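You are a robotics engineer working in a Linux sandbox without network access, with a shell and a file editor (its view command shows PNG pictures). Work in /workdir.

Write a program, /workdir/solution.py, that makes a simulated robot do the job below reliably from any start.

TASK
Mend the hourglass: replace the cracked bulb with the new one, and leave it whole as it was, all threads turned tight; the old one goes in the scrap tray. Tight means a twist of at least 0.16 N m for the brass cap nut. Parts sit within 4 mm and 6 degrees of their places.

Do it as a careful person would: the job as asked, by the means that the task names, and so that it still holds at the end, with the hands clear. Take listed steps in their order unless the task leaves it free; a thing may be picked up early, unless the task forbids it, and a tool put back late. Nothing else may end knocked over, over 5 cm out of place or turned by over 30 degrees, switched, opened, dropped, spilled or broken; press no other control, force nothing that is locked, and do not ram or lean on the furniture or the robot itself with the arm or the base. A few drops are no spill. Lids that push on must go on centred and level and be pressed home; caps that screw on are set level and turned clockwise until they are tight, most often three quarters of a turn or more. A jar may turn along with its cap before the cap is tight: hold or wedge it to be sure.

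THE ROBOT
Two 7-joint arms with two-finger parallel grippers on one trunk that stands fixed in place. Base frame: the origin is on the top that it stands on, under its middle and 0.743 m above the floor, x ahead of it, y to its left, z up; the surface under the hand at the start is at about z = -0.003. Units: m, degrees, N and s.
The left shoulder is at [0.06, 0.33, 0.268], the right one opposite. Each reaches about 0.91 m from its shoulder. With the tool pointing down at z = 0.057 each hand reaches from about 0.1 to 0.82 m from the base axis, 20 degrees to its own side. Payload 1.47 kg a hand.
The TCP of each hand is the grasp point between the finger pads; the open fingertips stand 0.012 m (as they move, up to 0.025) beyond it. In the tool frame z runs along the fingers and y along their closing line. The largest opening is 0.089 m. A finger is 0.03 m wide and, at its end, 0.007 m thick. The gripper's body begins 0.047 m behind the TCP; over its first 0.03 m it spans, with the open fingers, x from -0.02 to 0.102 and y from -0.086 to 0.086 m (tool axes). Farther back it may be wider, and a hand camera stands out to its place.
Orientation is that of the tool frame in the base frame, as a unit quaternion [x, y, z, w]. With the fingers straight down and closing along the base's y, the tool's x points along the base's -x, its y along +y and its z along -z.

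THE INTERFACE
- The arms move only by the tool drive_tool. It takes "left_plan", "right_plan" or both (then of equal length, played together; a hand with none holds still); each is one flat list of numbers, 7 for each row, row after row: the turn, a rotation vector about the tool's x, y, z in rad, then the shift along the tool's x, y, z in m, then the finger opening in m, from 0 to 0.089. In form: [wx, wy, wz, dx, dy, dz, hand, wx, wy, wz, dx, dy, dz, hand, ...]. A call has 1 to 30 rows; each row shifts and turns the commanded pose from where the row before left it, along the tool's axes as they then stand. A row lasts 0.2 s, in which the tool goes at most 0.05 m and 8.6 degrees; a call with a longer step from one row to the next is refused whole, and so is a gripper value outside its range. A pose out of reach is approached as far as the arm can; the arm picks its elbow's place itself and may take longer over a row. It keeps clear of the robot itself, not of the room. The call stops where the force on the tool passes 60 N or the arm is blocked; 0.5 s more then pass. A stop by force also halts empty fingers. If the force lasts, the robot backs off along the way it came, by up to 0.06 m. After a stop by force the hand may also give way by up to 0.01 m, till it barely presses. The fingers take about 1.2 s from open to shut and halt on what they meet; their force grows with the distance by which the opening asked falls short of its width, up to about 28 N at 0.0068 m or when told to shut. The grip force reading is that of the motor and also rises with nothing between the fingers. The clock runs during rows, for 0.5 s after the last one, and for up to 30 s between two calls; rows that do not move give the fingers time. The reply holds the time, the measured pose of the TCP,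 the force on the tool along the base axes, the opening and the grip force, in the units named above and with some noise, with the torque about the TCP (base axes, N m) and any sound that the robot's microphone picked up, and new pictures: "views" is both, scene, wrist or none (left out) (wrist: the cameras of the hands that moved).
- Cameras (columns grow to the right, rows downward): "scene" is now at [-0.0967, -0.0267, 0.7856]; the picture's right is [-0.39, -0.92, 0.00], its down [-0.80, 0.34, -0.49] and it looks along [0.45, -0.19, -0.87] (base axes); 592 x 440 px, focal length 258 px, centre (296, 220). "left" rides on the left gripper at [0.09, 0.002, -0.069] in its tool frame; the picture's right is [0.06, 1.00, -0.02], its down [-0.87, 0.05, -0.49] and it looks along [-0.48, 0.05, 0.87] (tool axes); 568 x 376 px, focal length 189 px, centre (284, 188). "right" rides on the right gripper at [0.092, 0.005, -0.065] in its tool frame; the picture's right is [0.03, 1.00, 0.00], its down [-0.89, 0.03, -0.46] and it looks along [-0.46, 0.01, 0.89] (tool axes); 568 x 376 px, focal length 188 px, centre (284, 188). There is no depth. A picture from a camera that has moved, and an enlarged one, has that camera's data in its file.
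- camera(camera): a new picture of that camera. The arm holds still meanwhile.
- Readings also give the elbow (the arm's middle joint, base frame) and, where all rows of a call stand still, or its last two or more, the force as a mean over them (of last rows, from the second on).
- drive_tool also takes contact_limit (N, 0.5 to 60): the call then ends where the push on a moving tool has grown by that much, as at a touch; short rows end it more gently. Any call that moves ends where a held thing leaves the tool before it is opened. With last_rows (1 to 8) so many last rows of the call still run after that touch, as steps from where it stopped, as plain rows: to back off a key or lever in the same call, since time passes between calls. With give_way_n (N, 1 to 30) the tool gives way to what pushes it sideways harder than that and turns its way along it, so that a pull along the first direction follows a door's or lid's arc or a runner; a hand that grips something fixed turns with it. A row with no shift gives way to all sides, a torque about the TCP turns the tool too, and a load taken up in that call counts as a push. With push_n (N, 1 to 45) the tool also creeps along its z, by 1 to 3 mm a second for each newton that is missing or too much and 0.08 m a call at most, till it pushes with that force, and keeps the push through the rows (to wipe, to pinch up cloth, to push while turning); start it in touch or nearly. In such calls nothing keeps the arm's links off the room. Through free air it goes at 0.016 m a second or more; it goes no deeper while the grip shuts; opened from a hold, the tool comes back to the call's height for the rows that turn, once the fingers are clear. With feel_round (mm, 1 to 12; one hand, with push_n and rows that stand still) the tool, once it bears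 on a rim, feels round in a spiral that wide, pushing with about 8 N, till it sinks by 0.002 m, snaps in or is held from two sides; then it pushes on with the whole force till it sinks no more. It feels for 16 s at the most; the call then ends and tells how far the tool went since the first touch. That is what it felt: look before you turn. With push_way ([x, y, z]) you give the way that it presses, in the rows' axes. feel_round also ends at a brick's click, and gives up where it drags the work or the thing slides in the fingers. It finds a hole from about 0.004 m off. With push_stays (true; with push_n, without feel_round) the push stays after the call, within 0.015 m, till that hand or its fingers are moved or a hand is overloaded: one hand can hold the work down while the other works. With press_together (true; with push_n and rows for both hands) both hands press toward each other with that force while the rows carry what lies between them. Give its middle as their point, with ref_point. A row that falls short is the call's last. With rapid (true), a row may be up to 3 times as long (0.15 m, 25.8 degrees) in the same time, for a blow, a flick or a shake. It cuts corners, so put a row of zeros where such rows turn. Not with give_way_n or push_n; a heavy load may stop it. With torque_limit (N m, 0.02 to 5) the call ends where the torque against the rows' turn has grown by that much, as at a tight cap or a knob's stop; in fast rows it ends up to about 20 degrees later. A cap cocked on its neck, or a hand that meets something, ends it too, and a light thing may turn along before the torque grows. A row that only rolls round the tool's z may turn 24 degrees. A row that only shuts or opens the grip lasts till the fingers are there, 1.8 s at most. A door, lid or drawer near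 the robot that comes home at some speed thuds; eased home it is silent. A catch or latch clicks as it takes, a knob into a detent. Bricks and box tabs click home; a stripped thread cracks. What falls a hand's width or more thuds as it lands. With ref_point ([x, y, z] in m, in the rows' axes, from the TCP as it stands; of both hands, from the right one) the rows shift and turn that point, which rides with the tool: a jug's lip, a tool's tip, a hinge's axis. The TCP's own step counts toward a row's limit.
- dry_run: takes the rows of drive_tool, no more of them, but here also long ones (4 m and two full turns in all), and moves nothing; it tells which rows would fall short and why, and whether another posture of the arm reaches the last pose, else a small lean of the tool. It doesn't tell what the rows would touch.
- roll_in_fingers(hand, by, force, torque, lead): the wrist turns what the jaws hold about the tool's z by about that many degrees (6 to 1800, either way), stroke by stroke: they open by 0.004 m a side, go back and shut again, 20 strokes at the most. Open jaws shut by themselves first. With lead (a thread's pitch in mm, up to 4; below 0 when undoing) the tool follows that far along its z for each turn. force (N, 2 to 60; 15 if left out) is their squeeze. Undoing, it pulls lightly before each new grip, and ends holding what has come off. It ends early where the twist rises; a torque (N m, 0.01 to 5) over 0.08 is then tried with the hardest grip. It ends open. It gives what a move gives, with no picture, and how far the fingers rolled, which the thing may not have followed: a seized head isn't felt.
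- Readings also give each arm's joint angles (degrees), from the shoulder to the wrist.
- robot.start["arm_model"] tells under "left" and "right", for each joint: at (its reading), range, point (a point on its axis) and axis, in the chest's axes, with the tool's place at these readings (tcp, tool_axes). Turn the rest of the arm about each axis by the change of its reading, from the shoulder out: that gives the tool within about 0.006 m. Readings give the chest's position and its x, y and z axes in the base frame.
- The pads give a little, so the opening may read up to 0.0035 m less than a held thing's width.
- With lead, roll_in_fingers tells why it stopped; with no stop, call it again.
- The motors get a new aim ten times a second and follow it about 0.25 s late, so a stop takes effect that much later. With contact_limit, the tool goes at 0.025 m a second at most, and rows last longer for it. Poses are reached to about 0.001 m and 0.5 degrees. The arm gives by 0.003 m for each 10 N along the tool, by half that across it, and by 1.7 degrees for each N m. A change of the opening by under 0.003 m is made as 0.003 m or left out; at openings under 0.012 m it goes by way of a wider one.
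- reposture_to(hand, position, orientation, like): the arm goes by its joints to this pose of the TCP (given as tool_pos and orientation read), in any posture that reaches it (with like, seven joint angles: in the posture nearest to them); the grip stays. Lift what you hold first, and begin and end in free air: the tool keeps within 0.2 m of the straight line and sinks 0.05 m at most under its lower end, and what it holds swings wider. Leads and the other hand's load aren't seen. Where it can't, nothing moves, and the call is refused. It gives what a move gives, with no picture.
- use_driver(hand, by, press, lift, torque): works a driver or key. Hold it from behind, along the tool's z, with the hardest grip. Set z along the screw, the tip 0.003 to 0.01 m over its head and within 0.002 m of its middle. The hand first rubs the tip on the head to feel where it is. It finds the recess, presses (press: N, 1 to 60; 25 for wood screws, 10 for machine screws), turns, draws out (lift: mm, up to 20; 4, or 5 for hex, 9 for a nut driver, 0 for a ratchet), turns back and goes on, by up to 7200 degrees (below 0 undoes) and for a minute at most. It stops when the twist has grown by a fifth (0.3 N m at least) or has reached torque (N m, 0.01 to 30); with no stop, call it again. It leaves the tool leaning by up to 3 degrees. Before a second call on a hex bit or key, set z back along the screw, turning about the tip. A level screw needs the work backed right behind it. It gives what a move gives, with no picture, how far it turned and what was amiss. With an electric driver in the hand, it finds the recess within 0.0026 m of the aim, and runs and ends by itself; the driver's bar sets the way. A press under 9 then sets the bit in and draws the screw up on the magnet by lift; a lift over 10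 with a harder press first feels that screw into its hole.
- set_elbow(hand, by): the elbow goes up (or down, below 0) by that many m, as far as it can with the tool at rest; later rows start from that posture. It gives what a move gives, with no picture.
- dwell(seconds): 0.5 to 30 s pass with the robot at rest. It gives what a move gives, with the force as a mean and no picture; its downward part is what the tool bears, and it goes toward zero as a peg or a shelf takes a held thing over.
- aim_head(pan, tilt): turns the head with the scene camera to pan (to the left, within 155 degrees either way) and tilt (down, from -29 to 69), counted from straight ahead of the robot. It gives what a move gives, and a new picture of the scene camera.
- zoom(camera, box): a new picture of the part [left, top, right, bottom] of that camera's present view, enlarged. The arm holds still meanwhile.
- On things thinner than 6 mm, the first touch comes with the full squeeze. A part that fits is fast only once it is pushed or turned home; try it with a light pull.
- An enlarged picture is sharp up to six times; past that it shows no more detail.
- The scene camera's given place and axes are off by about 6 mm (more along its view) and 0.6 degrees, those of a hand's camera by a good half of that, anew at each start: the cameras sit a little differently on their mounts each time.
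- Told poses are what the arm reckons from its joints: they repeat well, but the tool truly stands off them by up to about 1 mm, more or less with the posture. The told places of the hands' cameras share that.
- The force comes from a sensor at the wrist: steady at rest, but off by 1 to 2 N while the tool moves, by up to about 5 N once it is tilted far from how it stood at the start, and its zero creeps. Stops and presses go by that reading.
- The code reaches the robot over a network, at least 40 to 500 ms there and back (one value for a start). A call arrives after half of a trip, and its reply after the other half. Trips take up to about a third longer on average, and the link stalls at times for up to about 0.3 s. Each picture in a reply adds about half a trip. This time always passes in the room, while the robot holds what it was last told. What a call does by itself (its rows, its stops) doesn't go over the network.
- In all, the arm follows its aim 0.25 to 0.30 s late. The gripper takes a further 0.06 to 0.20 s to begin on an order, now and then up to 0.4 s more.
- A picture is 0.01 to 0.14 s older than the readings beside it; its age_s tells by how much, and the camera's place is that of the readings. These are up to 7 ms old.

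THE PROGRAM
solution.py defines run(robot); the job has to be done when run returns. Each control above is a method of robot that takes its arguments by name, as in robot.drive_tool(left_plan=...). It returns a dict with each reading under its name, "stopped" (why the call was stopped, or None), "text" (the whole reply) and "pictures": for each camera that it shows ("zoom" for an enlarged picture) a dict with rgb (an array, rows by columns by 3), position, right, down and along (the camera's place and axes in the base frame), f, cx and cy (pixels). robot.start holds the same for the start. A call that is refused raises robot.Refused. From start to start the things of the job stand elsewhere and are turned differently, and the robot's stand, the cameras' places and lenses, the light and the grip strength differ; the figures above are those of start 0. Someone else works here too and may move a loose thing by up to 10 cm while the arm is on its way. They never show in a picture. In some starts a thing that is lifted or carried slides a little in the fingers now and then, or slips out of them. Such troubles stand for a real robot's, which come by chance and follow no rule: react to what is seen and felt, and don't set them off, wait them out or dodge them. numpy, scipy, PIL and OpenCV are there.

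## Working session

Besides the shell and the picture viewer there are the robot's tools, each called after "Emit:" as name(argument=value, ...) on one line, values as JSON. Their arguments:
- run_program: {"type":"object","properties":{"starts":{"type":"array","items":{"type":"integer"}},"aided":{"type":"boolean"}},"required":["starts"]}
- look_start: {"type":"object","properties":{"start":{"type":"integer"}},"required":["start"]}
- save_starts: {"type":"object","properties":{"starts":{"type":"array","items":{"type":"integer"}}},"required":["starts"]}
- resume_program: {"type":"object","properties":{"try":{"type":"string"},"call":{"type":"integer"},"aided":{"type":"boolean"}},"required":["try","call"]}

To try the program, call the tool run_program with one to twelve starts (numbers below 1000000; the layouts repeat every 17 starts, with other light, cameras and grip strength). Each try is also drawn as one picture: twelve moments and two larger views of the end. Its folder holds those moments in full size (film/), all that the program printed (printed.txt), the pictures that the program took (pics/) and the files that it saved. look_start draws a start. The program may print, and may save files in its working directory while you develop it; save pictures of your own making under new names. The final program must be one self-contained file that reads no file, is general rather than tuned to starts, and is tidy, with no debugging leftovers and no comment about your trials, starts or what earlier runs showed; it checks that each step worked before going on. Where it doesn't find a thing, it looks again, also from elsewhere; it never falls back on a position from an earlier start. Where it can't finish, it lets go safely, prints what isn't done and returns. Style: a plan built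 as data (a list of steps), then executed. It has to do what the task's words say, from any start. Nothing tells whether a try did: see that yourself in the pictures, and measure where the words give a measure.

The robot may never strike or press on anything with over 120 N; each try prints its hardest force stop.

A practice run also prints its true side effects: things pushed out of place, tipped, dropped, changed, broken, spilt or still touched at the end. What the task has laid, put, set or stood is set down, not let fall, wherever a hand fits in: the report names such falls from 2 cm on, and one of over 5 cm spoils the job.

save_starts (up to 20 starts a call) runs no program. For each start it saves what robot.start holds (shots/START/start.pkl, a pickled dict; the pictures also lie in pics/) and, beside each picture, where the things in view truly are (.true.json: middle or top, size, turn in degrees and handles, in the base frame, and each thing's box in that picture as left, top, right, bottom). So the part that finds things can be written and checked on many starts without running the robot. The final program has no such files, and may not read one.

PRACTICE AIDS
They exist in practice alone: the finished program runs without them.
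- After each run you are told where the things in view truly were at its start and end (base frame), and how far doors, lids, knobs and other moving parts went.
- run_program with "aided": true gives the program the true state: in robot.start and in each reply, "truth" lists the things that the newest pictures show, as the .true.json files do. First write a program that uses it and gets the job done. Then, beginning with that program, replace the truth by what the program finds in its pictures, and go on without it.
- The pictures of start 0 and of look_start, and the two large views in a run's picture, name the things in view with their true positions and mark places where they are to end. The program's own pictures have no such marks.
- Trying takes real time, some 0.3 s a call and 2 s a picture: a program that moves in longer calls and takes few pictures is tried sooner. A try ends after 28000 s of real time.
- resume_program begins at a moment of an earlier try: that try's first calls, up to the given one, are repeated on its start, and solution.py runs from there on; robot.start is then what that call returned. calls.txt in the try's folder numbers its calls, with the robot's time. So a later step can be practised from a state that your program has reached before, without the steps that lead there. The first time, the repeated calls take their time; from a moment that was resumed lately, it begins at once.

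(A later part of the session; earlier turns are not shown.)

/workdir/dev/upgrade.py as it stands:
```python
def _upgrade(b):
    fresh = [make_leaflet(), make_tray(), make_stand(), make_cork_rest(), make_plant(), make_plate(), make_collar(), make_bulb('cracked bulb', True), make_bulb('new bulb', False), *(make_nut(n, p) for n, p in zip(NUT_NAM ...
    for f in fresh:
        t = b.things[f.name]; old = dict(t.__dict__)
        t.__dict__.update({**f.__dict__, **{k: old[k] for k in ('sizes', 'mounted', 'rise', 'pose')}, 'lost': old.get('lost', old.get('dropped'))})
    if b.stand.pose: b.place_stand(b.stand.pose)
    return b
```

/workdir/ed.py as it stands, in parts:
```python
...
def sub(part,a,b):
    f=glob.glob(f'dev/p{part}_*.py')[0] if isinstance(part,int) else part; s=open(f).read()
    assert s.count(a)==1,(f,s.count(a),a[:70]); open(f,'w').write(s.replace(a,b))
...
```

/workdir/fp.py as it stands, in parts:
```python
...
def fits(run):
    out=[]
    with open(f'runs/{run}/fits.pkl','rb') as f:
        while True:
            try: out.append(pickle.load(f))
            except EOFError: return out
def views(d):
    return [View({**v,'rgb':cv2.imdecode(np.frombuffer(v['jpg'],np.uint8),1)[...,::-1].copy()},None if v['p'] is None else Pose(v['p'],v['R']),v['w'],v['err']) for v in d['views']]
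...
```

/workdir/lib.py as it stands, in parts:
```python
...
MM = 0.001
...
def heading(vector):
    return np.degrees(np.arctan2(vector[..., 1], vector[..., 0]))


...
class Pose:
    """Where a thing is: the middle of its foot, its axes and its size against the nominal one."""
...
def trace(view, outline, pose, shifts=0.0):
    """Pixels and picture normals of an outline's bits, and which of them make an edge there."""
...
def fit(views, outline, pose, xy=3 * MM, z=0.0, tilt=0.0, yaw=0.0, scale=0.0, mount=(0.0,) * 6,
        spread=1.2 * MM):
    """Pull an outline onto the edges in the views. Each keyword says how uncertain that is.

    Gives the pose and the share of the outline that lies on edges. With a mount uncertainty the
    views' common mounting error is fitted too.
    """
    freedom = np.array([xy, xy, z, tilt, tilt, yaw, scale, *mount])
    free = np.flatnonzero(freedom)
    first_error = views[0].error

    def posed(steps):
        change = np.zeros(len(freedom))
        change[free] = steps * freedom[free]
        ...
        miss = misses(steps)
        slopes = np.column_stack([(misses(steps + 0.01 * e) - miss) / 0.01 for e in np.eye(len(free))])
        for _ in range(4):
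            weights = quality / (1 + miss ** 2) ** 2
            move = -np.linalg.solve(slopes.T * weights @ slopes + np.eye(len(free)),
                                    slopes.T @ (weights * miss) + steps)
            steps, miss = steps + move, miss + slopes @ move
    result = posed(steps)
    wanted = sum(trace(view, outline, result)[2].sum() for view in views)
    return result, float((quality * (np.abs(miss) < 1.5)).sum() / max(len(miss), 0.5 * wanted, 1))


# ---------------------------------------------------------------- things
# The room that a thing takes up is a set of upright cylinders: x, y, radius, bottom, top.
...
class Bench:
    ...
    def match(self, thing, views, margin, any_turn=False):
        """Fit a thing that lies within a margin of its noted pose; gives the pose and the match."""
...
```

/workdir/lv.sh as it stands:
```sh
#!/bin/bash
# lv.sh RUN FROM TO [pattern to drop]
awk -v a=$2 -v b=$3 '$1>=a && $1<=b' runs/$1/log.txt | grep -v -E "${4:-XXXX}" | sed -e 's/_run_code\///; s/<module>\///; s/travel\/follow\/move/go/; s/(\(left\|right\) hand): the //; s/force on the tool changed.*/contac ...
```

```bash
cd /workdir && cat multi.py dev/tail.py l2.sh build.py && ls runs | tail -30
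```

```text
"""multi.py RUN:STATEFILE:STEPS ... -> solution.py that picks the state by the clock. STEPS: 'r' retrieve the lost part, or 3-5"""
import sys,zlib,base64,os,fp
D={}
for a in sys.argv[1:]:
    if '=' in a: continue
    run,f,steps=a.split(':'); f=f'state{int(f):02d}' if f.isdigit() else f
    n=fp._U(open(f'runs/{run}/{f}.pkl','rb')).load()[0]
    clock=[float(l.split()[1]) for l in open(f'runs/{run}/log.txt') if l.split()[0].isdigit() and int(l.split()[0])<=n][-1]
    b=fp.state(run,f); D[tuple(b.link.readings['left_tool_pos'])+tuple(b.link.readings['right_tool_pos'])+(clock/1000,)]=(base64.b64encode(zlib.compress(open(f'runs/{run}/{f}.pkl','rb').read())),steps); print(run,'call',n,clock)
open('dev/xm.py','w').write('_D=%r\n'%D+'''
def _pick(robot):
    global STATE, STEPS, PLAN
    key = np.array([*robot.start['left_tool_pos'], *robot.start['right_tool_pos'], robot.start['clock'] / 1000])
    STATE, steps = _D[min(_D, key=lambda k: np.linalg.norm(key - k))]
    def again(bench):
        if 'part' not in _S: _S['part'] = [p for p in bench.parts if p.lost][-1]
        p = _S['part']
        if p is bench.old_bulb: scrap(bench, p); check_scrapped(bench, p)
        else: retrieve(bench, p)
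    if steps == 'r': PLAN = [Step('retrieve', again)]
    else: STEPS = [i for r in steps.split(',') for i in range(int(r.split('-')[0]), int(r.split('-')[-1]) + 1)]
'''+''.join(open(a[6:]).read() for a in sys.argv if a.startswith('extra=')))
os.system('python build.py debug extra=dev/xm.py')


# ================= DEBUG TAIL
import pickle, base64, zlib, time, traceback, sys, os
_L = open('log.txt', 'w'); _S = dict(n=0, clock=0.0, truth={}, bench=None, pic=0, t0=time.time())
np.set_printoptions(suppress=True, precision=4, linewidth=250)
def _log(*a): print('%4d %6.1f' % (_S['n'], _S['clock']), *a, file=_L, flush=True)
class _Proxy:
    def __init__(s, robot): s._r = robot; s.start = robot.start; s.Refused = robot.Refused
    def __getattr__(s, name):
        def f(**kw):
            who = [fr.name for fr in traceback.extract_stack()[:-2] if fr.name not in ('run', 'perform', '_perform', '_run', '_w', 'play', '<listcomp>', '<genexpr>')][-3:]
            _S['n'] += 1
            try: r = getattr(s._r, name)(**kw)
            except s.Refused as e: _log('REFUSED', name, who, e); raise
            _S['clock'] = r.get('clock', _S['clock'])
            if r.get('pictures'):
                _S['pic'] += 1
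                _S['truth'] = r.get('truth') or []
            side = 'right' if 'right_plan' in kw or kw.get('hand') == 'right' or kw.get('camera') == 'right' else 'left'
            g = lambda k: r.get(side + '_' + k)
            if name == 'dry_run': _log('  dry', r['text'][:300])
            elif name not in ('zoom', 'camera', 'aim_head'):
                yaw = heading(Rotation.from_quat(g('orientation')).as_matrix()[:, 0]); p = np.array(g('tool_pos'))
                extra = {k: v for k, v in r.items() if not k.startswith(('left', 'right', 'chest', 'head', 'truth', 'clock', 'text', 'pict', 'stopped', 'arm_m'))}
                other = r.get(('left' if side == 'right' else 'right') + '_force')
                _log('  .', side[0], '/'.join(who), len(kw.get(side + '_plan', ())) // 7, p, 'tw%.0f' % wrap(yaw - heading(p - [.06, .33 if side == 'left' else -.33, 0])), 'F', g('force'), 'T', g('torque')[2], 'w', g('width'), 'e%.2f' % g('elbow')[2], 'q', np.round(g('joint angles')).astype(int).tolist(), *(['oF', other] if np.abs(other).max() > 3 else []), *([extra] if extra else []), *(['STOP', r['stopped'][8:130]] if r['stopped'] else []))
                if not r['stopped'] and ('short' in r['text'] or 'reach' in r['text']): _log('TEXT', [l[:300] for l in r['text'].split('\n') if 'short' in l or 'reach' in l])
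                if any(w in r['text'] for w in ('sound', 'heard', 'thud', 'crack')): _log('SOUND', [l for l in r['text'].split('\n') if any(w in l for w in ('sound', 'heard', 'thud'))])
            return r
        return f
def _truth(name, pose):
    name = {'stand': 'hourglass stand', 'top plate': 'walnut top plate'}.get(name, 'brass cap nut' if 'nut' in name else name)
    ts = [t for t in _S['truth'] if t['name'] == name and 'centre' in t]
    if not ts or pose is None: return ''
    t = min(ts, key=lambda t: apart(t['centre'], pose.origin))
    return 'err %s yaw %.1f tilt %s' % (((pose.origin - [*t['centre'][:2], t['foot_top_z'][0]]) * 1e3).round(1), wrap(pose.yaw - t['yaw'] - 90, 120), t['tilt'])
def _keep(tag, views, outline, pose):
    d = [dict(jpg=cv2.imencode('.jpg', v.rgb[..., ::-1], [1, 95])[1].tobytes(), f=v.focal, cx=v.centre[0] + .5, cy=v.centre[1] + .5, position=v.told_origin, right=v.told_axes[:, 0], down=v.told_axes[:, 1], along=v.told_axes[:, 2], p=v.tool and v.tool.origin, R=v.tool and v.tool.axes, w=getattr(v, '_w', 0), err=v.error) for v in views]
    with open('fits.pkl', 'ab') as f: pickle.dump(dict(tag=tag, n=_S['n'], views=d, outline=outline.astype(np.float32), pose=(pose.origin, pose.axes, pose.scale), truth=_S['truth']), f)
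_vi = View.__init__
def _vinit(self, picture, tool=None, opening=0.0, *a): _vi(self, picture, tool, opening, *a); self._w = opening
View.__init__ = _vinit
View.__getstate__ = lambda v: {**{k: x for k, x in v.__dict__.items() if k not in ('tone', 'tensors', 'tint', 'rgb')}, 'rgb': cv2.imencode('.jpg', v.rgb, [1, 92])[1]}
def _vset(v, d): v.__dict__.update(d); v.rgb = cv2.imdecode(v.rgb, 1); v.tone = np.log(v.rgb.astype(np.float32) + 25); v.tensors = {}
View.__setstate__ = _vset
_search, _fit = search, fit
def search(views, outline, *a, **k):
    r = _search(views, outline, *a, **k); fr = sys._getframe(1)
    if fr.f_code.co_name == 'spot':
        n = fr.f_locals['thing'].name; _log('spot', n, '%.2f' % r[1], r[0].origin, 's%.2f' % r[0].scale, _truth(n, r[0])); _keep('spot ' + n, views, outline, r[0])
    return r
def _nutlog(fr):
    while fr and fr.f_code.co_name != 'stroke': fr = fr.f_back
    if not fr: return []
    nut = fr.f_locals['nut']; return ['| rise %.1f' % (nut.rise * 1e3), _truth(nut.name, nut.pose)]
def fit(views, outline, pose, **k):
    r = _fit(views, outline, pose, **k); fr = sys._getframe(1); t = fr.f_locals.get('thing'); n = t.name if t else 'stand'
    if 'spread' in k:
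        if r[1] > _S.get('best', (0, 0))[1]: _S['best'] = r + (views,)
        return r
    moved = (r[0].origin - t.pose.origin) * 1e3 if t else np.zeros(3)
    _log('fit', fr.f_code.co_name, n, '%.2f' % r[1], r[0].origin, 'y%.1f t%.1f s%.3f' % (r[0].yaw, r[0].tilt, r[0].scale), 'moved', moved.round(1), _truth(n, r[0]), *_nutlog(fr)); _keep(fr.f_code.co_name + ' ' + n, views, outline, r[0])
    return r
_examine, _rests = examine, rests
def rests(part, views, places, step, *a):
    r = _rests(part, views, places, step, *a)
    if a: _log('sight', part.name, '%.2f' % r[0][1], r[0][0].origin, 't%.0f' % r[0][0].tilt); _keep('sight', views, part.outline, r[0][0])
    return r
def examine(bench, part):
    _S['best'] = (0, 0); ok = _examine(bench, part); p, s, v = _S['best']
    _log('examine', part.name, ok, '%.2f' % s, part.bottom, 't%.0f h%.0f' % (p.tilt, heading(p.axes[:, 2])), _truth(part.name, Pose(part.bottom, np.eye(3)))); _keep('examine', v, part.outline, p)
    return ok
def _tinit(self, *a): Exception.__init__(self, *a); _log('TROUBLE', *a); print('T%d' % _S['n'], str(a[0])[:110])
Trouble.__init__ = _tinit
def _inhand(arm, tag):
    t = arm.load
    if not t or not _S.get('aided'): return
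    t.pose = arm.tool.carrying(arm.held); v = arm.view(t.pose.point(t.outline[:, POINT]), 0.008)
    e = _truth(t.name, Pose(t.bottom, np.eye(3)) if t.askew else t.pose); _log('inhand', tag, t.name, e, 'toolyaw %.0f' % arm.tool.yaw); _keep('inhand ' + tag + ' ' + t.name, [v], t.outline, t.pose)
_carry, _lower = Arm.carry, Bench.lower
def _c(self, thing): _carry(self, thing); _inhand(self, 'grip')
def _w(self, *a):
    r = _lower(self, *a); _log('lowered %.1f' % (r * 1e3)); _inhand(self.worker, 'down'); return r
_let = Arm.let_go
def _lg(self):
    if sys._getframe(1).f_code.co_name == 'lay_down': _inhand(self, 'laid')
    _let(self)
Arm.carry, Bench.lower, Arm.let_go = _c, _w, _lg
class _P(pickle.Pickler):
    def persistent_id(s, o):
        if isinstance(o, _Proxy): return 'robot'
        if isinstance(o, type) and globals().get(o.__name__) is o and o.__name__ != 'Rotation': return o.__name__
class _U(pickle.Unpickler):
    def persistent_load(s, k): return _S['robot'] if k == 'robot' else globals()[k]
_perform = perform
def perform(bench, step):
    if step in _ALL:
        i = _ALL.index(step); _log('STEP', i, step, 'real %.0f' % (time.time() - _S['t0']))
        with open('state%02d.pkl' % i, 'wb') as f: _P(f).dump((_S['n'], bench))
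    return _perform(bench, step)
_ALL = list(PLAN); _run = run; _Bench = Bench
STATE = None; STEPS = None
#OPTIONS
def run(robot):
    global PLAN
    _S['robot'] = p = _Proxy(robot)
    _S['aided'] = 'truth' in robot.start
    if '_pick' in globals(): _pick(robot)
    if STEPS: PLAN = [_ALL[i] for i in STEPS]
    if STATE:
        import io
        _S['n'], b = _U(io.BytesIO(zlib.decompress(base64.b64decode(STATE)))).load()
        _upgrade(b); _Bench.__init__ = lambda s, r: s.__dict__.update(b.__dict__)
    try: _run(p)
    except Exception: _log(traceback.format_exc()); print(traceback.format_exc()[-400:])
    _log('END real %.0f' % (time.time() - _S['t0']))
#!/bin/bash
W=${W:-200} ./lv.sh $1 $2 $3 "${4:-XXXX}" | sed -E 's/ \. ([lr]) ([a-z_]+\/)?/ \1 /; s/ q \[[^]]*\]//; s/ e0\.[0-9]+//; s/STOP in row/S/; s/; the commanded.*//' | cut -d' ' -f2,4-
"""build.py [final | debug [steps=0-5,8] [state=RUN:INDEX] [extra=FILE]] [out=FILE]"""
import sys,glob,zlib,base64
opt=dict(a.split('=') for a in sys.argv[1:] if '=' in a)
src='\n\n\n'.join(open(f).read().strip('\n') for f in sorted(glob.glob('dev/p[0-9]_*.py')))+'\n'
if 'final' not in sys.argv:
    o=''
    if 'steps' in opt: o+='STEPS = %r\n'%[i for r in opt['steps'].split(',') for i in range(int(r.split('-')[0]),int(r.split('-')[-1])+1)]
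    if 'state' in opt:
        run,i=opt['state'].split(':'); o+='STATE = %r\n'%base64.b64encode(zlib.compress(open(f'runs/{run}/'+(f'state{int(i):02d}' if i.isdigit() else i)+'.pkl','rb').read()))
        print([l for l in open(f'runs/{run}/log.txt') if f'STEP {i} ' in l])
    if 'extra' in opt: o+=open(opt['extra']).read()
    src+=open('dev/tail.py').read().replace('#OPTIONS\n',open('dev/upgrade.py').read()+o)
open(opt.get('out','solution.py'),'w').write(src); print(len(src.split('\n')),'lines')
012_start27
012_start7
012_start8
012_start9
013_start8
013_start9
014_start1
014_start11
014_start12
014_start13
014_start15
014_start16
014_start2
014_start27
014_start3
014_start5
014_start6
014_start9
015_start0
015_start1
015_start10
015_start11
015_start12
015_start14
015_start15
015_start16
015_start2
015_start3
015_start5
015_start7
```

Emit:
resume_program(try="015_start10", call=76, aided=true)

```text
start 10: the program ran to its end; ended at 324 s after 97 calls; force stops 0; side effects: none; picture: runs/016_start10/film.png
truly, at the start (base frame, m): hourglass stand middle [0.321, -0.139, 0.09], turned -66.0 degrees; new bulb middle [0.258, 0.085, 0.068], turned 100.0 degrees; walnut top plate middle [0.321, -0.139, 0.182], turned -66.0 degrees; brass cap nut middle [0.371, -0.117, 0.187], turned -66.0 degrees; brass cap nut middle [0.276, -0.107, 0.187], turned -66.0 degrees; brass cap nut middle [0.315, -0.194, 0.187], turned -66.0 degrees; cracked bulb middle [0.321, -0.139, 0.089], turned -66.0 degrees; scrap top [0.297, 0.377, 0.0], turned -80.0 degrees; leaflet middle [0.519, 0.193, 0.133], turned -90.0 degrees; cork rest middle [0.31, 0.176, 0.004], turned -116.0 degrees
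truly, at the end (base frame, m): hourglass stand middle [0.322, -0.139, 0.09], turned -65.0 degrees; new bulb middle [0.258, 0.085, 0.068], turned 100.0 degrees; walnut top plate middle [0.322, -0.139, 0.182], turned -65.0 degrees; brass cap nut middle [0.071, -0.124, 0.006], turned -34.0 degrees; brass cap nut middle [0.276, -0.107, 0.187], turned -65.0 degrees; brass cap nut middle [0.317, -0.194, 0.187], turned -65.0 degrees; cracked bulb middle [0.322, -0.139, 0.089], turned -65.0 degrees; scrap top [0.297, 0.377, 0.0], turned -80.0 degrees; aloe plant middle [0.636, -0.33, 0.143], turned -91.0 degrees; leaflet middle [0.519, 0.193, 0.133], turned -90.0 degrees; scrap tray middle [0.297, 0.377, 0.012], turned -80.0 degrees
T89 something is in the way of the fingers at the first cap nut
T125 the first cap nut slipped out of the fingers
T144 something is in the way of the fingers at the first cap nut
T146 the left arm fell short (out of reach)
T166 the first cap nut slipped out of the fingers
T169 the left arm fell short (out of reach)
Stopped, because the first cap nut slipped out of the fingers. Not done: retrieve.
```

```bash
cd /workdir && ls runs | tail -3 && ./l2.sh 016_start10 0 200 | cut -c1-190
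```

```text
015_start5
015_start7
016_start10
77 l go 3 [.2929 .0477 .2951] tw96 F [.5,-.4,0.3] T .01 w .0883
79 l go 11 [ .2439 -.1375 .2957] tw-6 F [.2,-.5,0.2] T .01 w .0883
80 sight first cap nut .16 [.2773 .0105 .0056] t90
81 l go 9 [.2858 .0107 .1901] tw-72 F [-.3,-.5,-.1] T .01 w .0883
83 l go 11 [.286 .0105 .1909] tw104 F [.4,-.3,-.2] T .01 w .0883
84 examine first cap nut True .51 [ .2758 .0048 -.0019] t82 h-0 err [ -.2 111.8 -179.9] yaw -25.0 tilt 0
85 l go 7 [.2795 .0045 .2701] tw11 F [.1,-.2,-.1] T .0 w .034
86 l gather/move 1 [.2795 .0046 .27 ] tw11 F [.2,-.1,0.0] T .01 w .034
87 l gather/creep 30 [.2793 .0042 .1231] tw11 F [.3,-.1,0.3] T .01 w .034
88 l gather/creep 20 [.2796 .0036 .1116] tw11 F [.0,-.2,-.1] T .01 w .034 S 5 contact
89 l gather/creep 18 [.2798 .0035 .1113] tw11 F [.7,-.4,0.2] T .0 w .034 S 2 contact
89 TROUBLE something is in the way of the fingers at the first cap nut
90 l follow/move 4 [.28 .0039 .27 ] tw11 F [.5,-.3,-.2] T .02 w .034
91 l go 4 [ .3227 -.0908 .2951] tw-2 F [.4,-.4,0.3] T .02 w .0876
93 l go 11 [.3224 .1002 .2962] tw101 F [.5,-.5,-.2] T .01 w .0876
94 sight first cap nut .14 [ .1782 -.0311 .0056] t90
95 l go 12 [ .181 -.0219 .0907] tw88 F [.5,-.2,0.0] T .0 w .0876
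97 l go 15 [ .1812 -.0219 .0905] tw-96 F [.2,-.1,-.3] T .03 w .0876
98 examine first cap nut False .06 [ .1742 -.025 -.0049] t90 h38 err [-101.8 82. -182.9] yaw -25.0 tilt 0
98 sight first cap nut .38 [.3044 .1698 .0242] t90
99 l go 12 [.2986 .1642 .1101] tw-104 F [-.3,-.1,0.1] T .01 w .0876
101 l go 13 [.2983 .1638 .1102] tw72 F [.1,-.1,-.8] T .03 w .0876
102 examine first cap nut False .30 [.3012 .1647 .0146] t88 h-132 err [ 25.2 271.7 -163.4] yaw -25.0 tilt 0
102 sight first cap nut .31 [.3141 .171 .0295] t137
103 l follow/move 5 [.2985 .1645 .2766] tw72 F [.4,-.3,0.3] T .01 w .0876
104 l straighten/reposture 0 [.2984 .1638 .275 ] tw72 F [.1,-.1,-.1] T .02 w .0876
105 l go 6 [.3165 .1664 .1318] tw88 F [.5,-.4,-.1] T .04 w .0876
107 l go 11 [.3162 .1664 .1314] tw-96 F [.2,-.3,0.0] T .03 w .0876
108 examine first cap nut False .28 [.3121 .1763 .0132] t92 h67 err [ 36.1 283.3 -164.8] yaw -25.0 tilt 0
109 l follow/move 4 [.3156 .1667 .2743] tw-96 F [.3,-.4,-.2] T .02 w .0876
110 l straighten/reposture 0 [.3162 .1661 .2749] tw-96 F [-.1,-.3,0.0] T .02 w .0876
111 l go 8 [ .3585 -.0729 .2952] tw-82 F [.0,-.3,-.2] T .01 w .0876
113 l go 7 [.342 .0604 .2945] tw-152 F [-.1,-.3,0.0] T .02 w .0876
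114 sight first cap nut .15 [ .4399 -.0862 .0109] t137
115 l go 6 [ .4444 -.0827 .2728] tw-112 F [.4,-.5,-.4] T .02 w .0876
117 l go 13 [ .4444 -.0826 .2731] tw64 F [.4,0.0,-.2] T .01 w .0876
118 examine first cap nut True .37 [ .4465 -.0919 -.0038] t81 h0 err [ 129.5 102.1 -181.8] yaw -25.0 tilt 0
119 l go 7 [ .4852 -.1516 .2615] tw-11 F [.0,0.1,-.2] T .01 w .0336
120 l gather/move 2 [ .4851 -.1518 .2615] tw-11 F [.4,-.5,-.2] T .01 w .0336
120 TEXT ['left hand out of reach,approached as far as the arm can: row 2 (row 2: the arm is stretched; short by .0 m and 8.0 degrees)']
121 l gather/creep 30 [ .4838 -.1502 .1126] tw-11 F [.5,0.0,-.3] T .03 w .0336
122 l gather/creep 18 [ .4826 -.1497 .0243] tw-11 F [.3,-.3,-.2] T .02 w .0336
123 l retrieve/gather 2 [ .4826 -.1496 .0242] tw-11 F [.4,-.4,-.2] T .02 w .0
124 inhand grip first cap nut err [ 136.5 106.1 -181.8] yaw -25.0 tilt 0 toolyaw -60
125 l gather/creep 8 [ .4828 -.1498 .0529] tw-11 F [.2,-.2,-.1] T .01 w .0
125 TROUBLE the first cap nut slipped out of the fingers
126 l _lg/let_go 2 [ .4829 -.1498 .0529] tw-11 F [.1,0.0,-.1] T .01 w .0129
127 l unlean/move 11 [ .4831 -.1511 .269 ] tw-11 F [.4,-.2,-.1] T .01 w .0129
128 l unlean/move 1 [ .4833 -.1508 .269 ] tw-11 F [.2,0.0,-.5] T .01 w .0129
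129 l go 6 [ .3907 -.1831 .2953] tw-63 F [.3,-.5,0.2] T .01 w .0883
131 l go 7 [ .3387 -.0591 .2948] tw-141 F [.1,0.2,-.3] T .02 w .0883
132 sight first cap nut .19 [ .4254 -.0957 .0056] t90
133 l go 8 [ .4224 -.104 .2499] tw-56 F [.4,-.1,-.2] T .02 w .0883
135 l go 10 [ .4227 -.104 .2503] tw120 F [.1,0.1,-.3] T .02 w .0883
136 examine first cap nut True .57 [ .4307 -.0918 -.0114] t88 h-180 err [ 113.7 102.2 -189.4] yaw -25.0 tilt 0
137 l go 9 [ .4772 -.1415 .2614] tw4 F [.0,-.4,0.0] T .02 w .0345
138 l gather/move 2 [ .4769 -.1418 .2609] tw4 F [.0,-.6,0.2] T .01 w .0345
138 TEXT ['left hand out of reach,approached as far as the arm can: row 2 (row 2: the arm is stretched; short by .0 m and 5.0 degrees)']
139 l settle/move 1 [ .4769 -.1411 .2606] tw4 F [.3,-.6,-.1] T .01 w .034
139 TEXT ['left hand out of reach,approached as far as the arm can: row 1 (row 1: the arm is stretched; short by .002 m and 5.0 degrees)']
140 l settle/move 1 [ .4759 -.1401 .2604] tw4 F [.5,0.0,0.0] T .02 w .034
140 TEXT ['left hand out of reach,approached as far as the arm can: row 1 (row 1: the arm is stretched; short by .003 m and 4.0 degrees)']
141 l settle/move 1 [ .4751 -.1393 .2617] tw4 F [.5,-.6,0.8] T .04 w .0345
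141 TEXT ['left hand out of reach,approached as far as the arm can: row 1 (row 1: the arm is stretched; short by .004 m and 4.0 degrees)']
142 l gather/creep 30 [ .4547 -.1189 .1124] tw4 F [.4,-.6,0.2] T .01 w .034
143 l gather/creep 20 [ .4418 -.1061 .0223] tw4 F [-.3,0.2,1.3] T .03 w .0345 S 20 contact
144 l gather/creep 1 [ .442 -.1063 .0223] tw4 F [.1,0.0,0.7] T .03 w .0345 S 1 contact
144 TROUBLE something is in the way of the fingers at the first cap nut
145 l unlean/move 13 [ .4744 -.1392 .2608] tw4 F [.5,-.5,-.2] T .03 w .034
145 TEXT ['left hand out of reach,approached as far as the arm can: row 13 (row 13: the arm is stretched; short by .009 m and .0 degrees)']
146 l unlean/move 1 [ .4743 -.139 .2628] tw4 F [.4,-.4,-.3] T .01 w .0345
146 TEXT ['left hand out of reach,approached as far as the arm can: row 1 (row 1: the arm is stretched; short by .008 m and .0 degrees)']
146 TROUBLE the left arm fell short (out of reach)
147 l unlean/move 1 [ .4729 -.1384 .2696] tw3 F [.0,-.1,-.2] T .02 w .034
148 l unlean/move 2 [ .4756 -.1401 .2701] tw3 F [.7,-.1,-.2] T .03 w .034
149 l go 7 [ .3839 -.1869 .2957] tw-62 F [.1,0.0,-.6] T .01 w .0881
151 l go 7 [ .3329 -.0629 .2954] tw-140 F [.6,-.2,-.2] T .02 w .0881
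152 sight first cap nut .15 [ .4287 -.093 .0056] t90
153 l go 8 [ .4294 -.1015 .2505] tw-64 F [.5,0.3,0.3] T .03 w .0881
155 l go 11 [ .4291 -.1008 .2505] tw112 F [.7,-.3,-.2] T .01 w .0881
156 examine first cap nut True .49 [ .4315 -.0995 -.0049] t85 h-180 err [ 114.5 94.5 -182.9] yaw -25.0 tilt 0
157 l go 8 [ .4764 -.1481 .2623] tw4 F [.3,-.4,0.0] T .02 w .034
158 l gather/move 2 [ .4759 -.1479 .2617] tw4 F [.7,-.1,-.6] T .04 w .034
158 TEXT ['left hand out of reach,approached as far as the arm can: row 2 (row 2: the arm is stretched; short by .001 m and 6.0 degrees)']
159 l settle/move 1 [ .4758 -.1463 .2606] tw4 F [.3,-.4,0.0] T .01 w .034
159 TEXT ['left hand out of reach,approached as far as the arm can: row 1 (row 1: the arm is stretched; short by .003 m and 5.0 degrees)']
160 l settle/move 1 [ .475 -.1457 .2608] tw4 F [.3,-.2,-.3] T .01 w .034
160 TEXT ['left hand out of reach,approached as far as the arm can: row 1 (row 1: the arm is stretched; short by .004 m and 5.0 degrees)']
161 l settle/move 1 [ .4751 -.1455 .2607] tw4 F [.3,-.2,-.2] T .02 w .034
161 TEXT ['left hand out of reach,approached as far as the arm can: row 1 (row 1: the arm is stretched; short by .004 m and 5.0 degrees)']
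162 l gather/creep 30 [ .4562 -.1272 .1122] tw4 F [.6,0.3,-.3] T .04 w .034
163 l gather/creep 18 [ .4448 -.1164 .0234] tw4 F [.6,0.1,0.2] T .04 w .034
164 l retrieve/gather 2 [ .4448 -.1165 .0235] tw4 F [.4,0.2,0.1] T .03 w .0
165 inhand grip first cap nut err [ 109.3 89.2 -182.8] yaw -25.0 tilt 0 toolyaw -45
166 l gather/creep 8 [ .4485 -.1203 .0528] tw4 F [.6,-.3,-.3] T .02 w .0
166 TROUBLE the first cap nut slipped out of the fingers
167 l _lg/let_go 2 [ .4484 -.1203 .0527] tw4 F [.5,-.4,-.2] T .02 w .0129
168 l unlean/move 11 [ .4743 -.1458 .2614] tw4 F [.1,-.7,-.9] T -.01 w .0129
168 TEXT ['left hand out of reach,approached as far as the arm can: row 11 (row 11: the arm is stretched; short by .008 m and .0 degrees)']
169 l unlean/move 1 [ .4746 -.1447 .2636] tw4 F [.7,-.5,-.5] T .02 w .0129
169 TEXT ['left hand out of reach,approached as far as the arm can: row 1 (row 1: the arm is stretched; short by .007 m and .0 degrees)']
169 TROUBLE the left arm fell short (out of reach)
170 l unlean/move 1 [ .4734 -.1449 .2651] tw4 F [.4,-.2,-.2] T .02 w .0129
170 TEXT ['left hand out of reach,approached as far as the arm can: row 1 (row 1: the arm is stretched; short by .005 m and .0 degrees)']
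171 l unlean/move 2 [ .4735 -.144 .2641] tw4 F [.7,-.3,-.9] T .04 w .0129
172 l follow/move 1 [ .4735 -.1435 .2704] tw4 F [.4,-.3,-.3] T .01 w .0129
173 l go 20 [.3594 .3312 .4244] tw-1 F [.5,-.1,0.1] T .03 w .0129
173 END real 342
```

View /workdir/runs/016_start10/film.png

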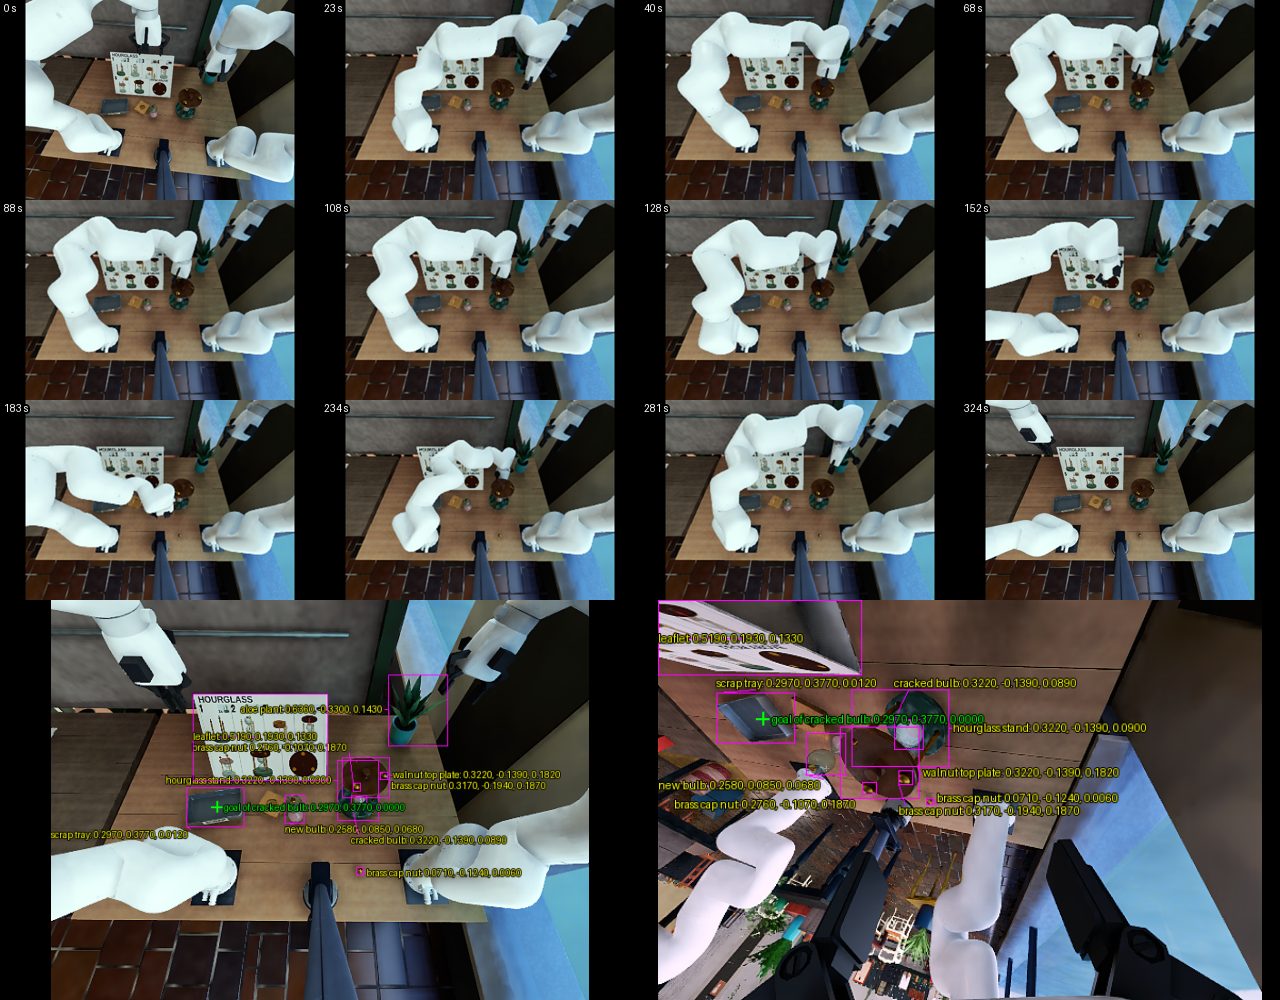

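```bash
cd /workdir && cat fp.py && python fp.py 016_start10 77 157 && grep DROP runs/015_start10/log.txt | cut -c1-250
```

```text
"""fits.pkl helpers"""
import pickle,cv2,numpy as np
import lib
from lib import *
def fits(run):
    out=[]
    with open(f'runs/{run}/fits.pkl','rb') as f:
        while True:
            try: out.append(pickle.load(f))
            except EOFError: return out
def views(d):
    return [View({**v,'rgb':cv2.imdecode(np.frombuffer(v['jpg'],np.uint8),1)[...,::-1].copy()},None if v['p'] is None else Pose(v['p'],v['R']),v['w'],v['err']) for v in d['views']]
def drawn(v,outline=None,pose=None,text=''):
    im=v.rgb[...,::-1].copy()
    if outline is not None:
        px,_,sh=trace(v,outline,pose)
        for p in px[sh]:
            if np.abs(p).max()<5000: cv2.circle(im,tuple(np.round(p).astype(int).tolist()),1,(255,0,255),-1)
    cv2.putText(im,text,(4,16),0,.55,(0,0,0),3); cv2.putText(im,text,(4,16),0,.55,(255,255,255),1)
    return im
def sheet(ims,out,cols=4,w=400):
    ims=[cv2.resize(i,(w,int(w*376/568)),interpolation=cv2.INTER_AREA) for i in ims]
    ims+=[ims[0]*0]*(-len(ims)%cols)
    cv2.imwrite(out,np.vstack([np.hstack(ims[i:i+cols]) for i in range(0,len(ims),cols)]))
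if __name__=='__main__':
    import sys
    run,a,b=sys.argv[1],int(sys.argv[2]),int(sys.argv[3]); raw='raw' in sys.argv; ims=[]
    for d in fits(run):
        if a<=d['n']<=b: ims+=[drawn(v,None if raw else d['outline'],Pose(*d['pose']),f"{d['n']} {d['tag']}") for v in views(d)]
    o=dict(x.split('=') for x in sys.argv if '=' in x)
    sheet(ims,'v/f.png',int(o.get('cols',4)),int(o.get('w',400))); print(len(ims))
class _U(pickle.Unpickler):
    def persistent_load(s,k): return None if k=='robot' else getattr(lib,k)
def state(run,i):
    def _vset(v,d): v.__dict__.update(d); v.rgb=cv2.imdecode(v.rgb,1); v.tone=np.log(v.rgb.astype(np.float32)+25); v.tensors={}
    View.__setstate__=_vset
    return _upgrade(_U(open(f'runs/{run}/'+(i if isinstance(i,str) else f'state{i:02d}')+'.pkl','rb')).load()[1])
exec(open('dev/upgrade.py').read())
np.set_printoptions(suppress=True,precision=3,linewidth=200)
29
  76  150.2 DROP first cap nut from [ 0.2151 -0.0305  0.2193] to [0.071, -0.124, 0.006] tilt 90 d 0.172 stand 0.251
 125  254.2 DROP second cap nut from [ 0.2164 -0.0297  0.2201] to [0.221, -0.031, 0.005] tilt 137 d 0.005 stand 0.147
 179  357.6 DROP third cap nut from [ 0.1853 -0.1046  0.2195] to [0.165, -0.102, 0.006] tilt 90 d 0.020 stand 0.159
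 200  392.2 DROP top plate from [0.4416 0.5399 0.2555] to [0.45, 0.531, 0.013] tilt 0 d 0.012 stand 0.680
 223  430.1 DROP cork collar from [0.2894 0.0006 0.2091] to [0.338, 0.099, 0.001] tilt 0 d 0.110 stand 0.237
 249  477.9 DROP cracked bulb from [0.2977 0.3739 0.0584] to [0.285, 0.373, 0.026] tilt 90 d 0.013 stand 0.512
 280  524.8 DROP new bulb from [ 0.3148 -0.0969  0.2093] to [0.366, 0.032, 0.022] tilt 90 d 0.139 stand 0.175
```

View /workdir/v/f.png

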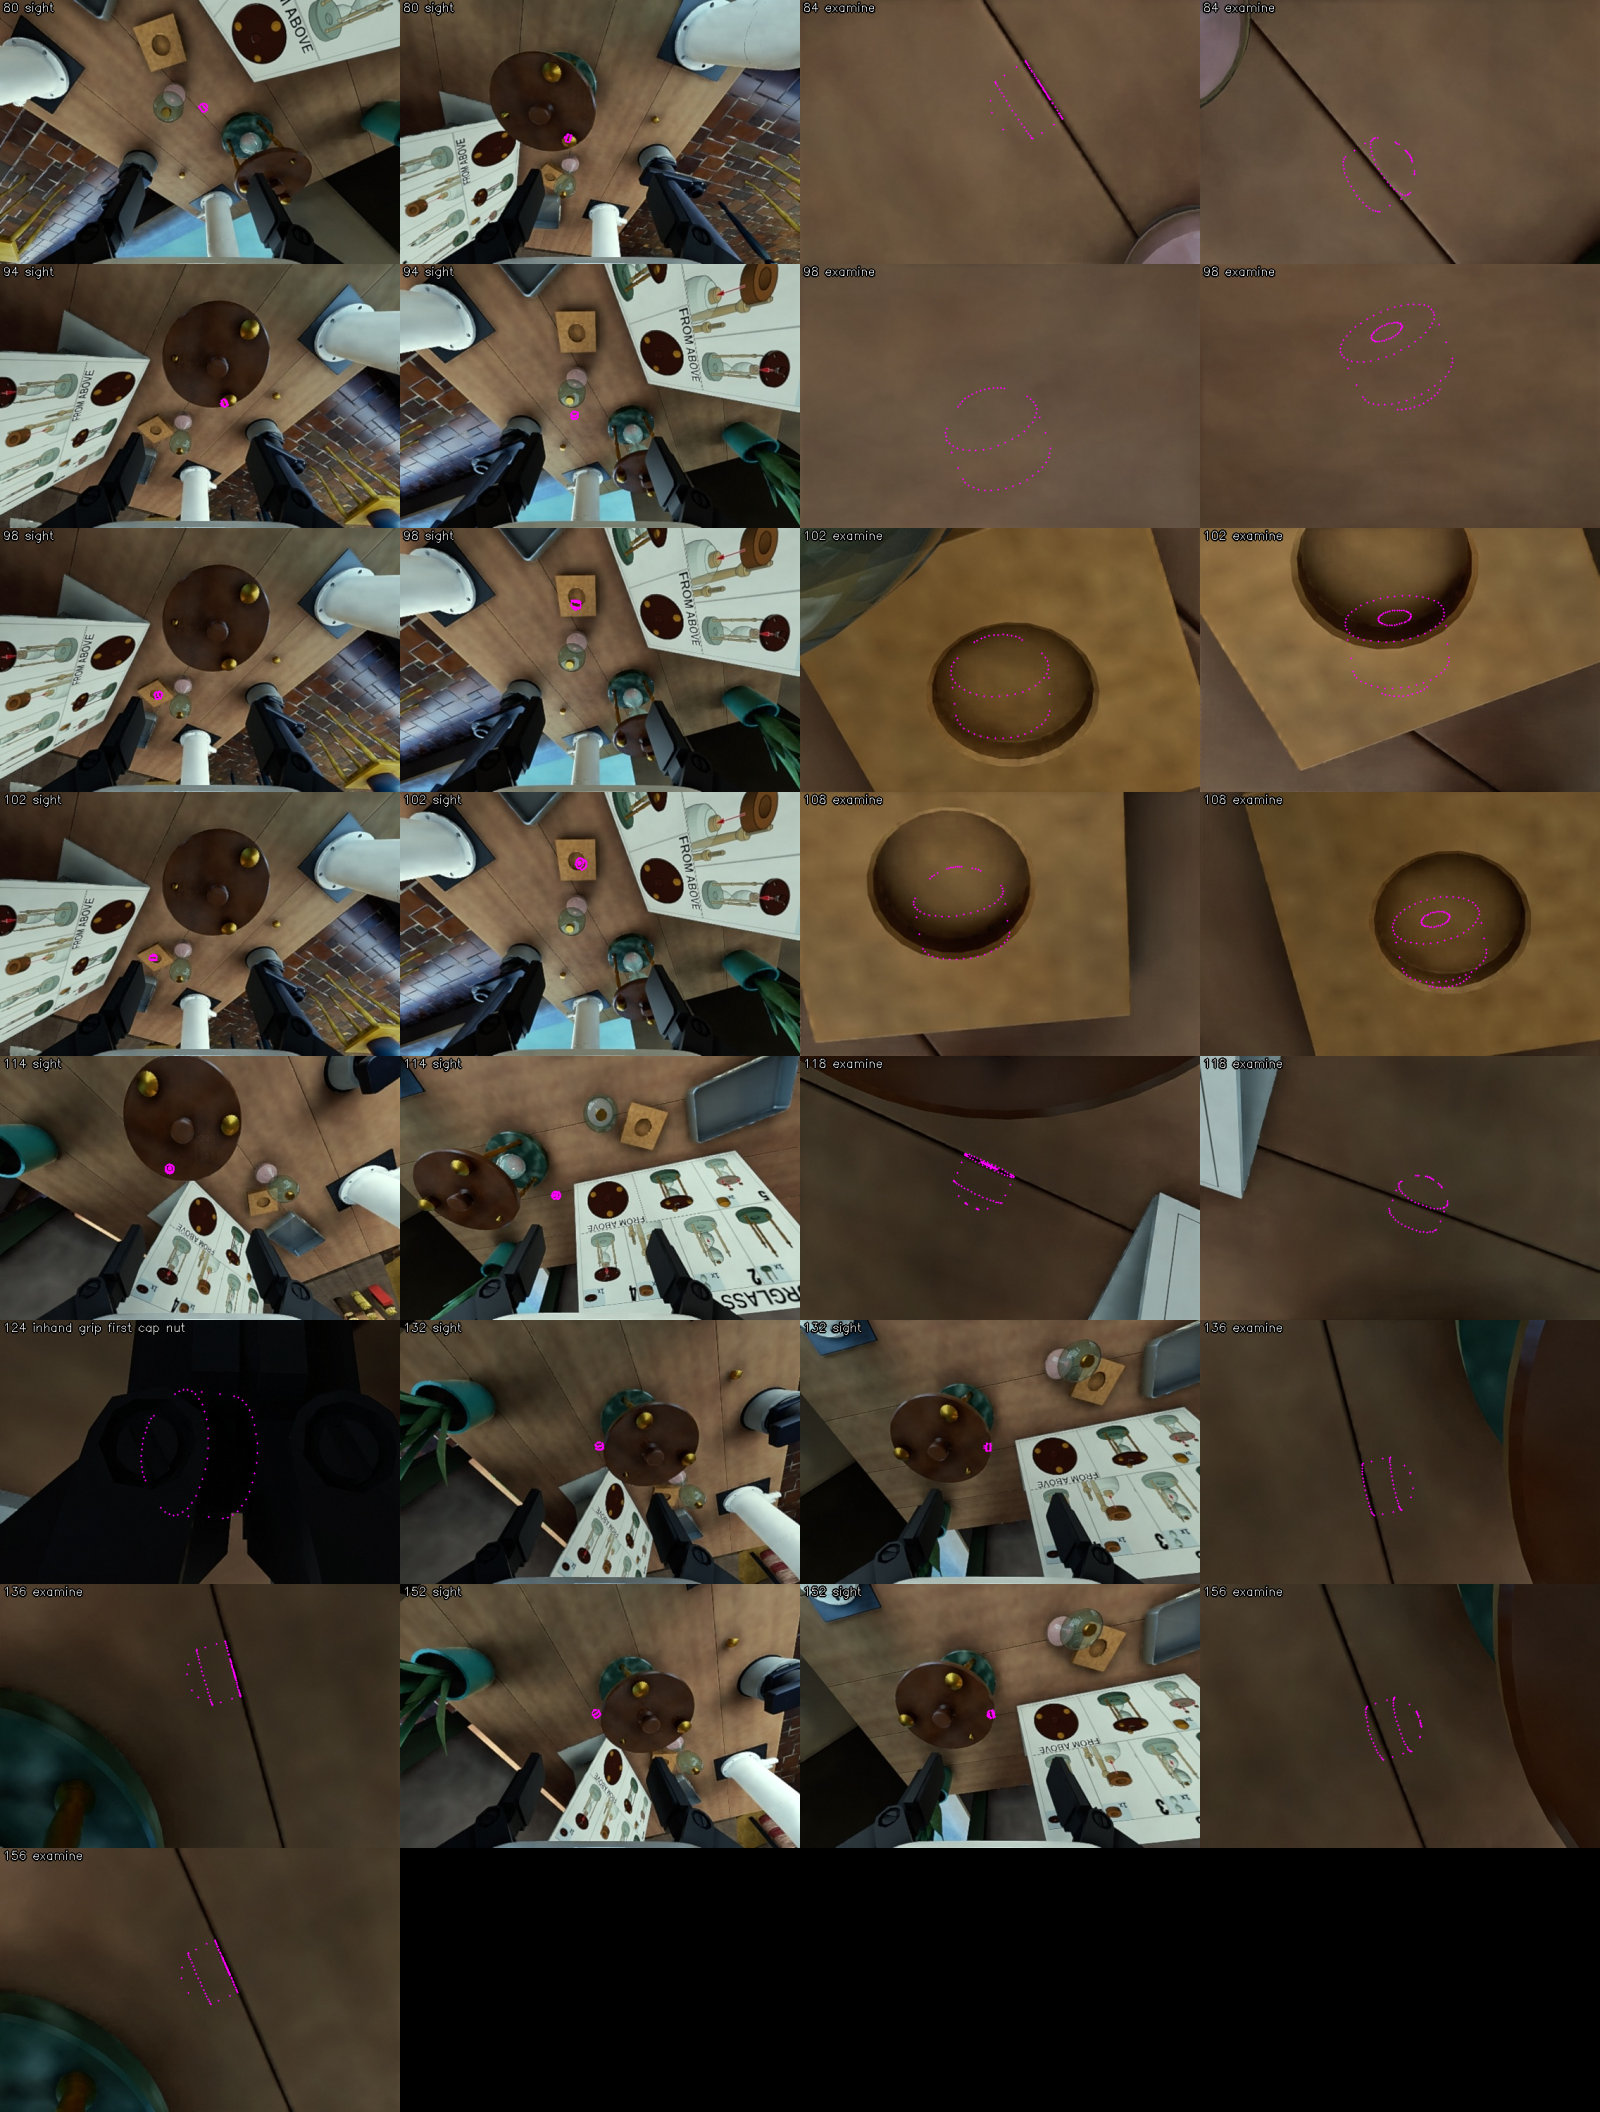

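```bash
cd /workdir && cat ed.py d7.py && cp lib.py lib_old.py && python - <<'E'
from ed import *
sub('p3',"""    wanted = sum(trace(view, outline, result)[2].sum() for view in views)
    return result, float((quality * (np.abs(miss) < 1.5)).sum() / max(len(miss), 0.5 * wanted, 1))""",
"""    wanted = sum(trace(view, outline, result)[2].sum() for view in views)
    ways = np.concatenate([heading(match[2]) % 180 // 30 + 6 * i for i, match in enumerate(matches)]).astype(int)
    weights = 1 / np.maximum(np.bincount(ways)[ways], 3)
    share = weights @ (quality * (np.abs(miss) < 1.5)) / max(weights.sum(), 1)
    return result, float(share * min(1, 2 * len(miss) / max(wanted, 1)))""")
sub('p3',"""    Gives the pose and the share of the outline that lies on edges. With a mount uncertainty the
    views' common mounting error is fitted too.""","""    Gives the pose and the share of the outline that lies on edges, with all directions counting
    alike. With a mount uncertainty the views' common mounting error is fitted too.""")
E
python build.py final out=lib.py
cat > s1.py <<'E'
import fp, lib, lib_old, numpy as np, collections, random, sys
from lib import *
R=collections.defaultdict(list)
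random.seed(1)
for run in ['016_start10','014_start2','014_start5','014_start9','014_start12','014_start27','015_start0','015_start7','015_start14']:
    for d in fp.fits(run):
        t=d['tag']
        if not t.startswith(('match','examine','slide','calib')): continue
        key=t.replace('first ','').replace('second ','').replace('third ','')+str(len(d['views']))
        if 'stand1' in key and random.random()<.8: continue
        v=fp.views(d); p=Pose(*d['pose']); o=d['outline'].astype(float)
        a=lib_old.fit(v,o,p,xy=.3*MM,spread=.4*MM)[1]; b=lib.fit(v,o,p,xy=.3*MM,spread=.4*MM)[1]
        R[key].append((a,b,run[:3]+run[9:],d['n']))
for k,r in R.items():
    r.sort(key=lambda x:x[1]); a=np.array([x[:2] for x in r])
    print(k,len(r),'med',np.median(a,0).round(2),'low',[(round(x[0],2),round(x[1],2),*x[2:]) for x in r[:7 if 'exam' in k else 3]])
E
time python s1.py
```

```text
import glob
def sub(part,a,b):
    f=glob.glob(f'dev/p{part}_*.py')[0] if isinstance(part,int) else part; s=open(f).read()
    assert s.count(a)==1,(f,s.count(a),a[:70]); open(f,'w').write(s.replace(a,b))
def between(part,a,b,new):
    """replace from the start of a up to (not including) b"""
    f=glob.glob(f'dev/p{part}_*.py')[0] if isinstance(part,int) else part; s=open(f).read()
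    assert s.count(a)==1,(f,s.count(a),a[:70]); i=s.index(a); j=s.index(b,i+1) if b else len(s)
    open(f,'w').write(s[:i]+new+s[j:])
from d1 import *
import time,sys
for r,name,d,close,t in cases(sys.argv[1]):
    c=np.array(t['centre'])
    if c[2]>.1 and 'nut' in name: continue
    b=state(r,'drop%d'%d['n']); part=b.things[name]; t0=time.time(); vs=views(d); last=part.pose.origin; part.pose.scale=b.home.scale
    places=footholds(b,part,last); o=[]; tried=[MAST[0]]; colours=[k for k in part.colours if k[0] is not WOOD]
    for k in range(2):
        fresh = places[np.min([apart(places, place) for place in tried], axis=0) > 0.015]
        part.pose,s=rests(part,vs,fresh,part.step,colours)[0]; tried.append(part.middle)
        o.append('%.2f t%.0f e%.0f'%(s,part.pose.tilt,np.linalg.norm(part.middle-c)*1e3))
        if not k: first=part.pose
    part.pose=first; t1=time.time()
    if close and np.linalg.norm(part.middle-c)<.02:
        vs=views(close); floor,step=part.bottom,.6*part.step
        R=[fit(vs,part.outline,p,z=3*MM,tilt=3,yaw=6,spread=step) for p,_ in rests(part,vs,around(floor,.011,step),step)[:24]]
        part.pose,s=max(R,key=lambda f:f[1]); ax=part.pose.axes[:,2]
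        o.append('close %.2f/%.2f #%d t%.0f e%.1f'%(s,max([f[1] for f in R if f[0].axes[:,2]@ax<.9]+[0]),[f[0].axes[:,2]@ax>.99 for f in R].index(True),part.pose.tilt,apart(part.middle,c)*1e3))
    print(r[9:],name[:3],'t%d d%.2f|'%(t['tilt'],apart(c,last)),'|'.join(o),'%.0f+%.0fs'%(t1-t0,time.time()-t1))
1921 lines
examine2 7 med [0.36 0.36] low [(0.07, 0.07, '01610', 98), (0.28, 0.28, '01610', 108), (0.3, 0.3, '01610', 102), (0.36, 0.36, '01610', 118), (0.49, 0.49, '01610', 156), (0.51, 0.51, '01610', 84), (0.56, 0.56, '01610', 136)]
match stand1 19 med [0.49 0.49] low [(0.33, 0.33, '0150', 22), (0.34, 0.34, '01514', 22), (0.38, 0.38, '01514', 137)]
calibrate stand4 8 med [0.62 0.62] low [(0.58, 0.58, '0157', 22), (0.59, 0.59, '01514', 22), (0.61, 0.61, '01412', 22)]
match stand2 119 med [0.55 0.55] low [(0.48, 0.48, '01514', 221), (0.48, 0.48, '01514', 192), (0.48, 0.48, '0157', 208)]
match new bulb2 18 med [0.83 0.83] low [(0.76, 0.76, '0157', 265), (0.79, 0.79, '01412', 236), (0.8, 0.8, '01514', 250)]
match cork collar2 10 med [0.82 0.82] low [(0.79, 0.79, '0145', 327), (0.8, 0.8, '0149', 319), (0.81, 0.81, '01412', 248)]
match top plate2 11 med [0.63 0.63] low [(0.59, 0.59, '01412', 289), (0.61, 0.61, '01412', 272), (0.61, 0.61, '0149', 346)]
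match cap nut2 31 med [0.52 0.52] low [(0.06, 0.06, '0145', 450), (0.44, 0.44, '01427', 341), (0.47, 0.47, '01412', 417)]
match cork collar1 3 med [0.84 0.84] low [(0.73, 0.73, '0157', 211), (0.84, 0.84, '01514', 196), (0.92, 0.92, '0150', 211)]
match cracked bulb1 3 med [0.82 0.82] low [(0.82, 0.82, '01514', 223), (0.82, 0.82, '0157', 237), (0.93, 0.93, '0150', 240)]
match new bulb1 3 med [0.89 0.89] low [(0.82, 0.82, '0157', 268), (0.89, 0.89, '0150', 270), (0.91, 0.91, '01514', 253)]Traceback (most recent call last):
  File "<stdin>", line 2, in <module>
  File "/workdir/ed.py", line 3, in sub
    f=glob.glob(f'dev/p{part}_*.py')[0] if isinstance(part,int) else part; s=open(f).read()
                                                                             ~~~~^^^
FileNotFoundError: [Errno 2] No such file or directory: 'p3'

real	0m10.818s
user	0m10.545s
sys	0m0.405s
```

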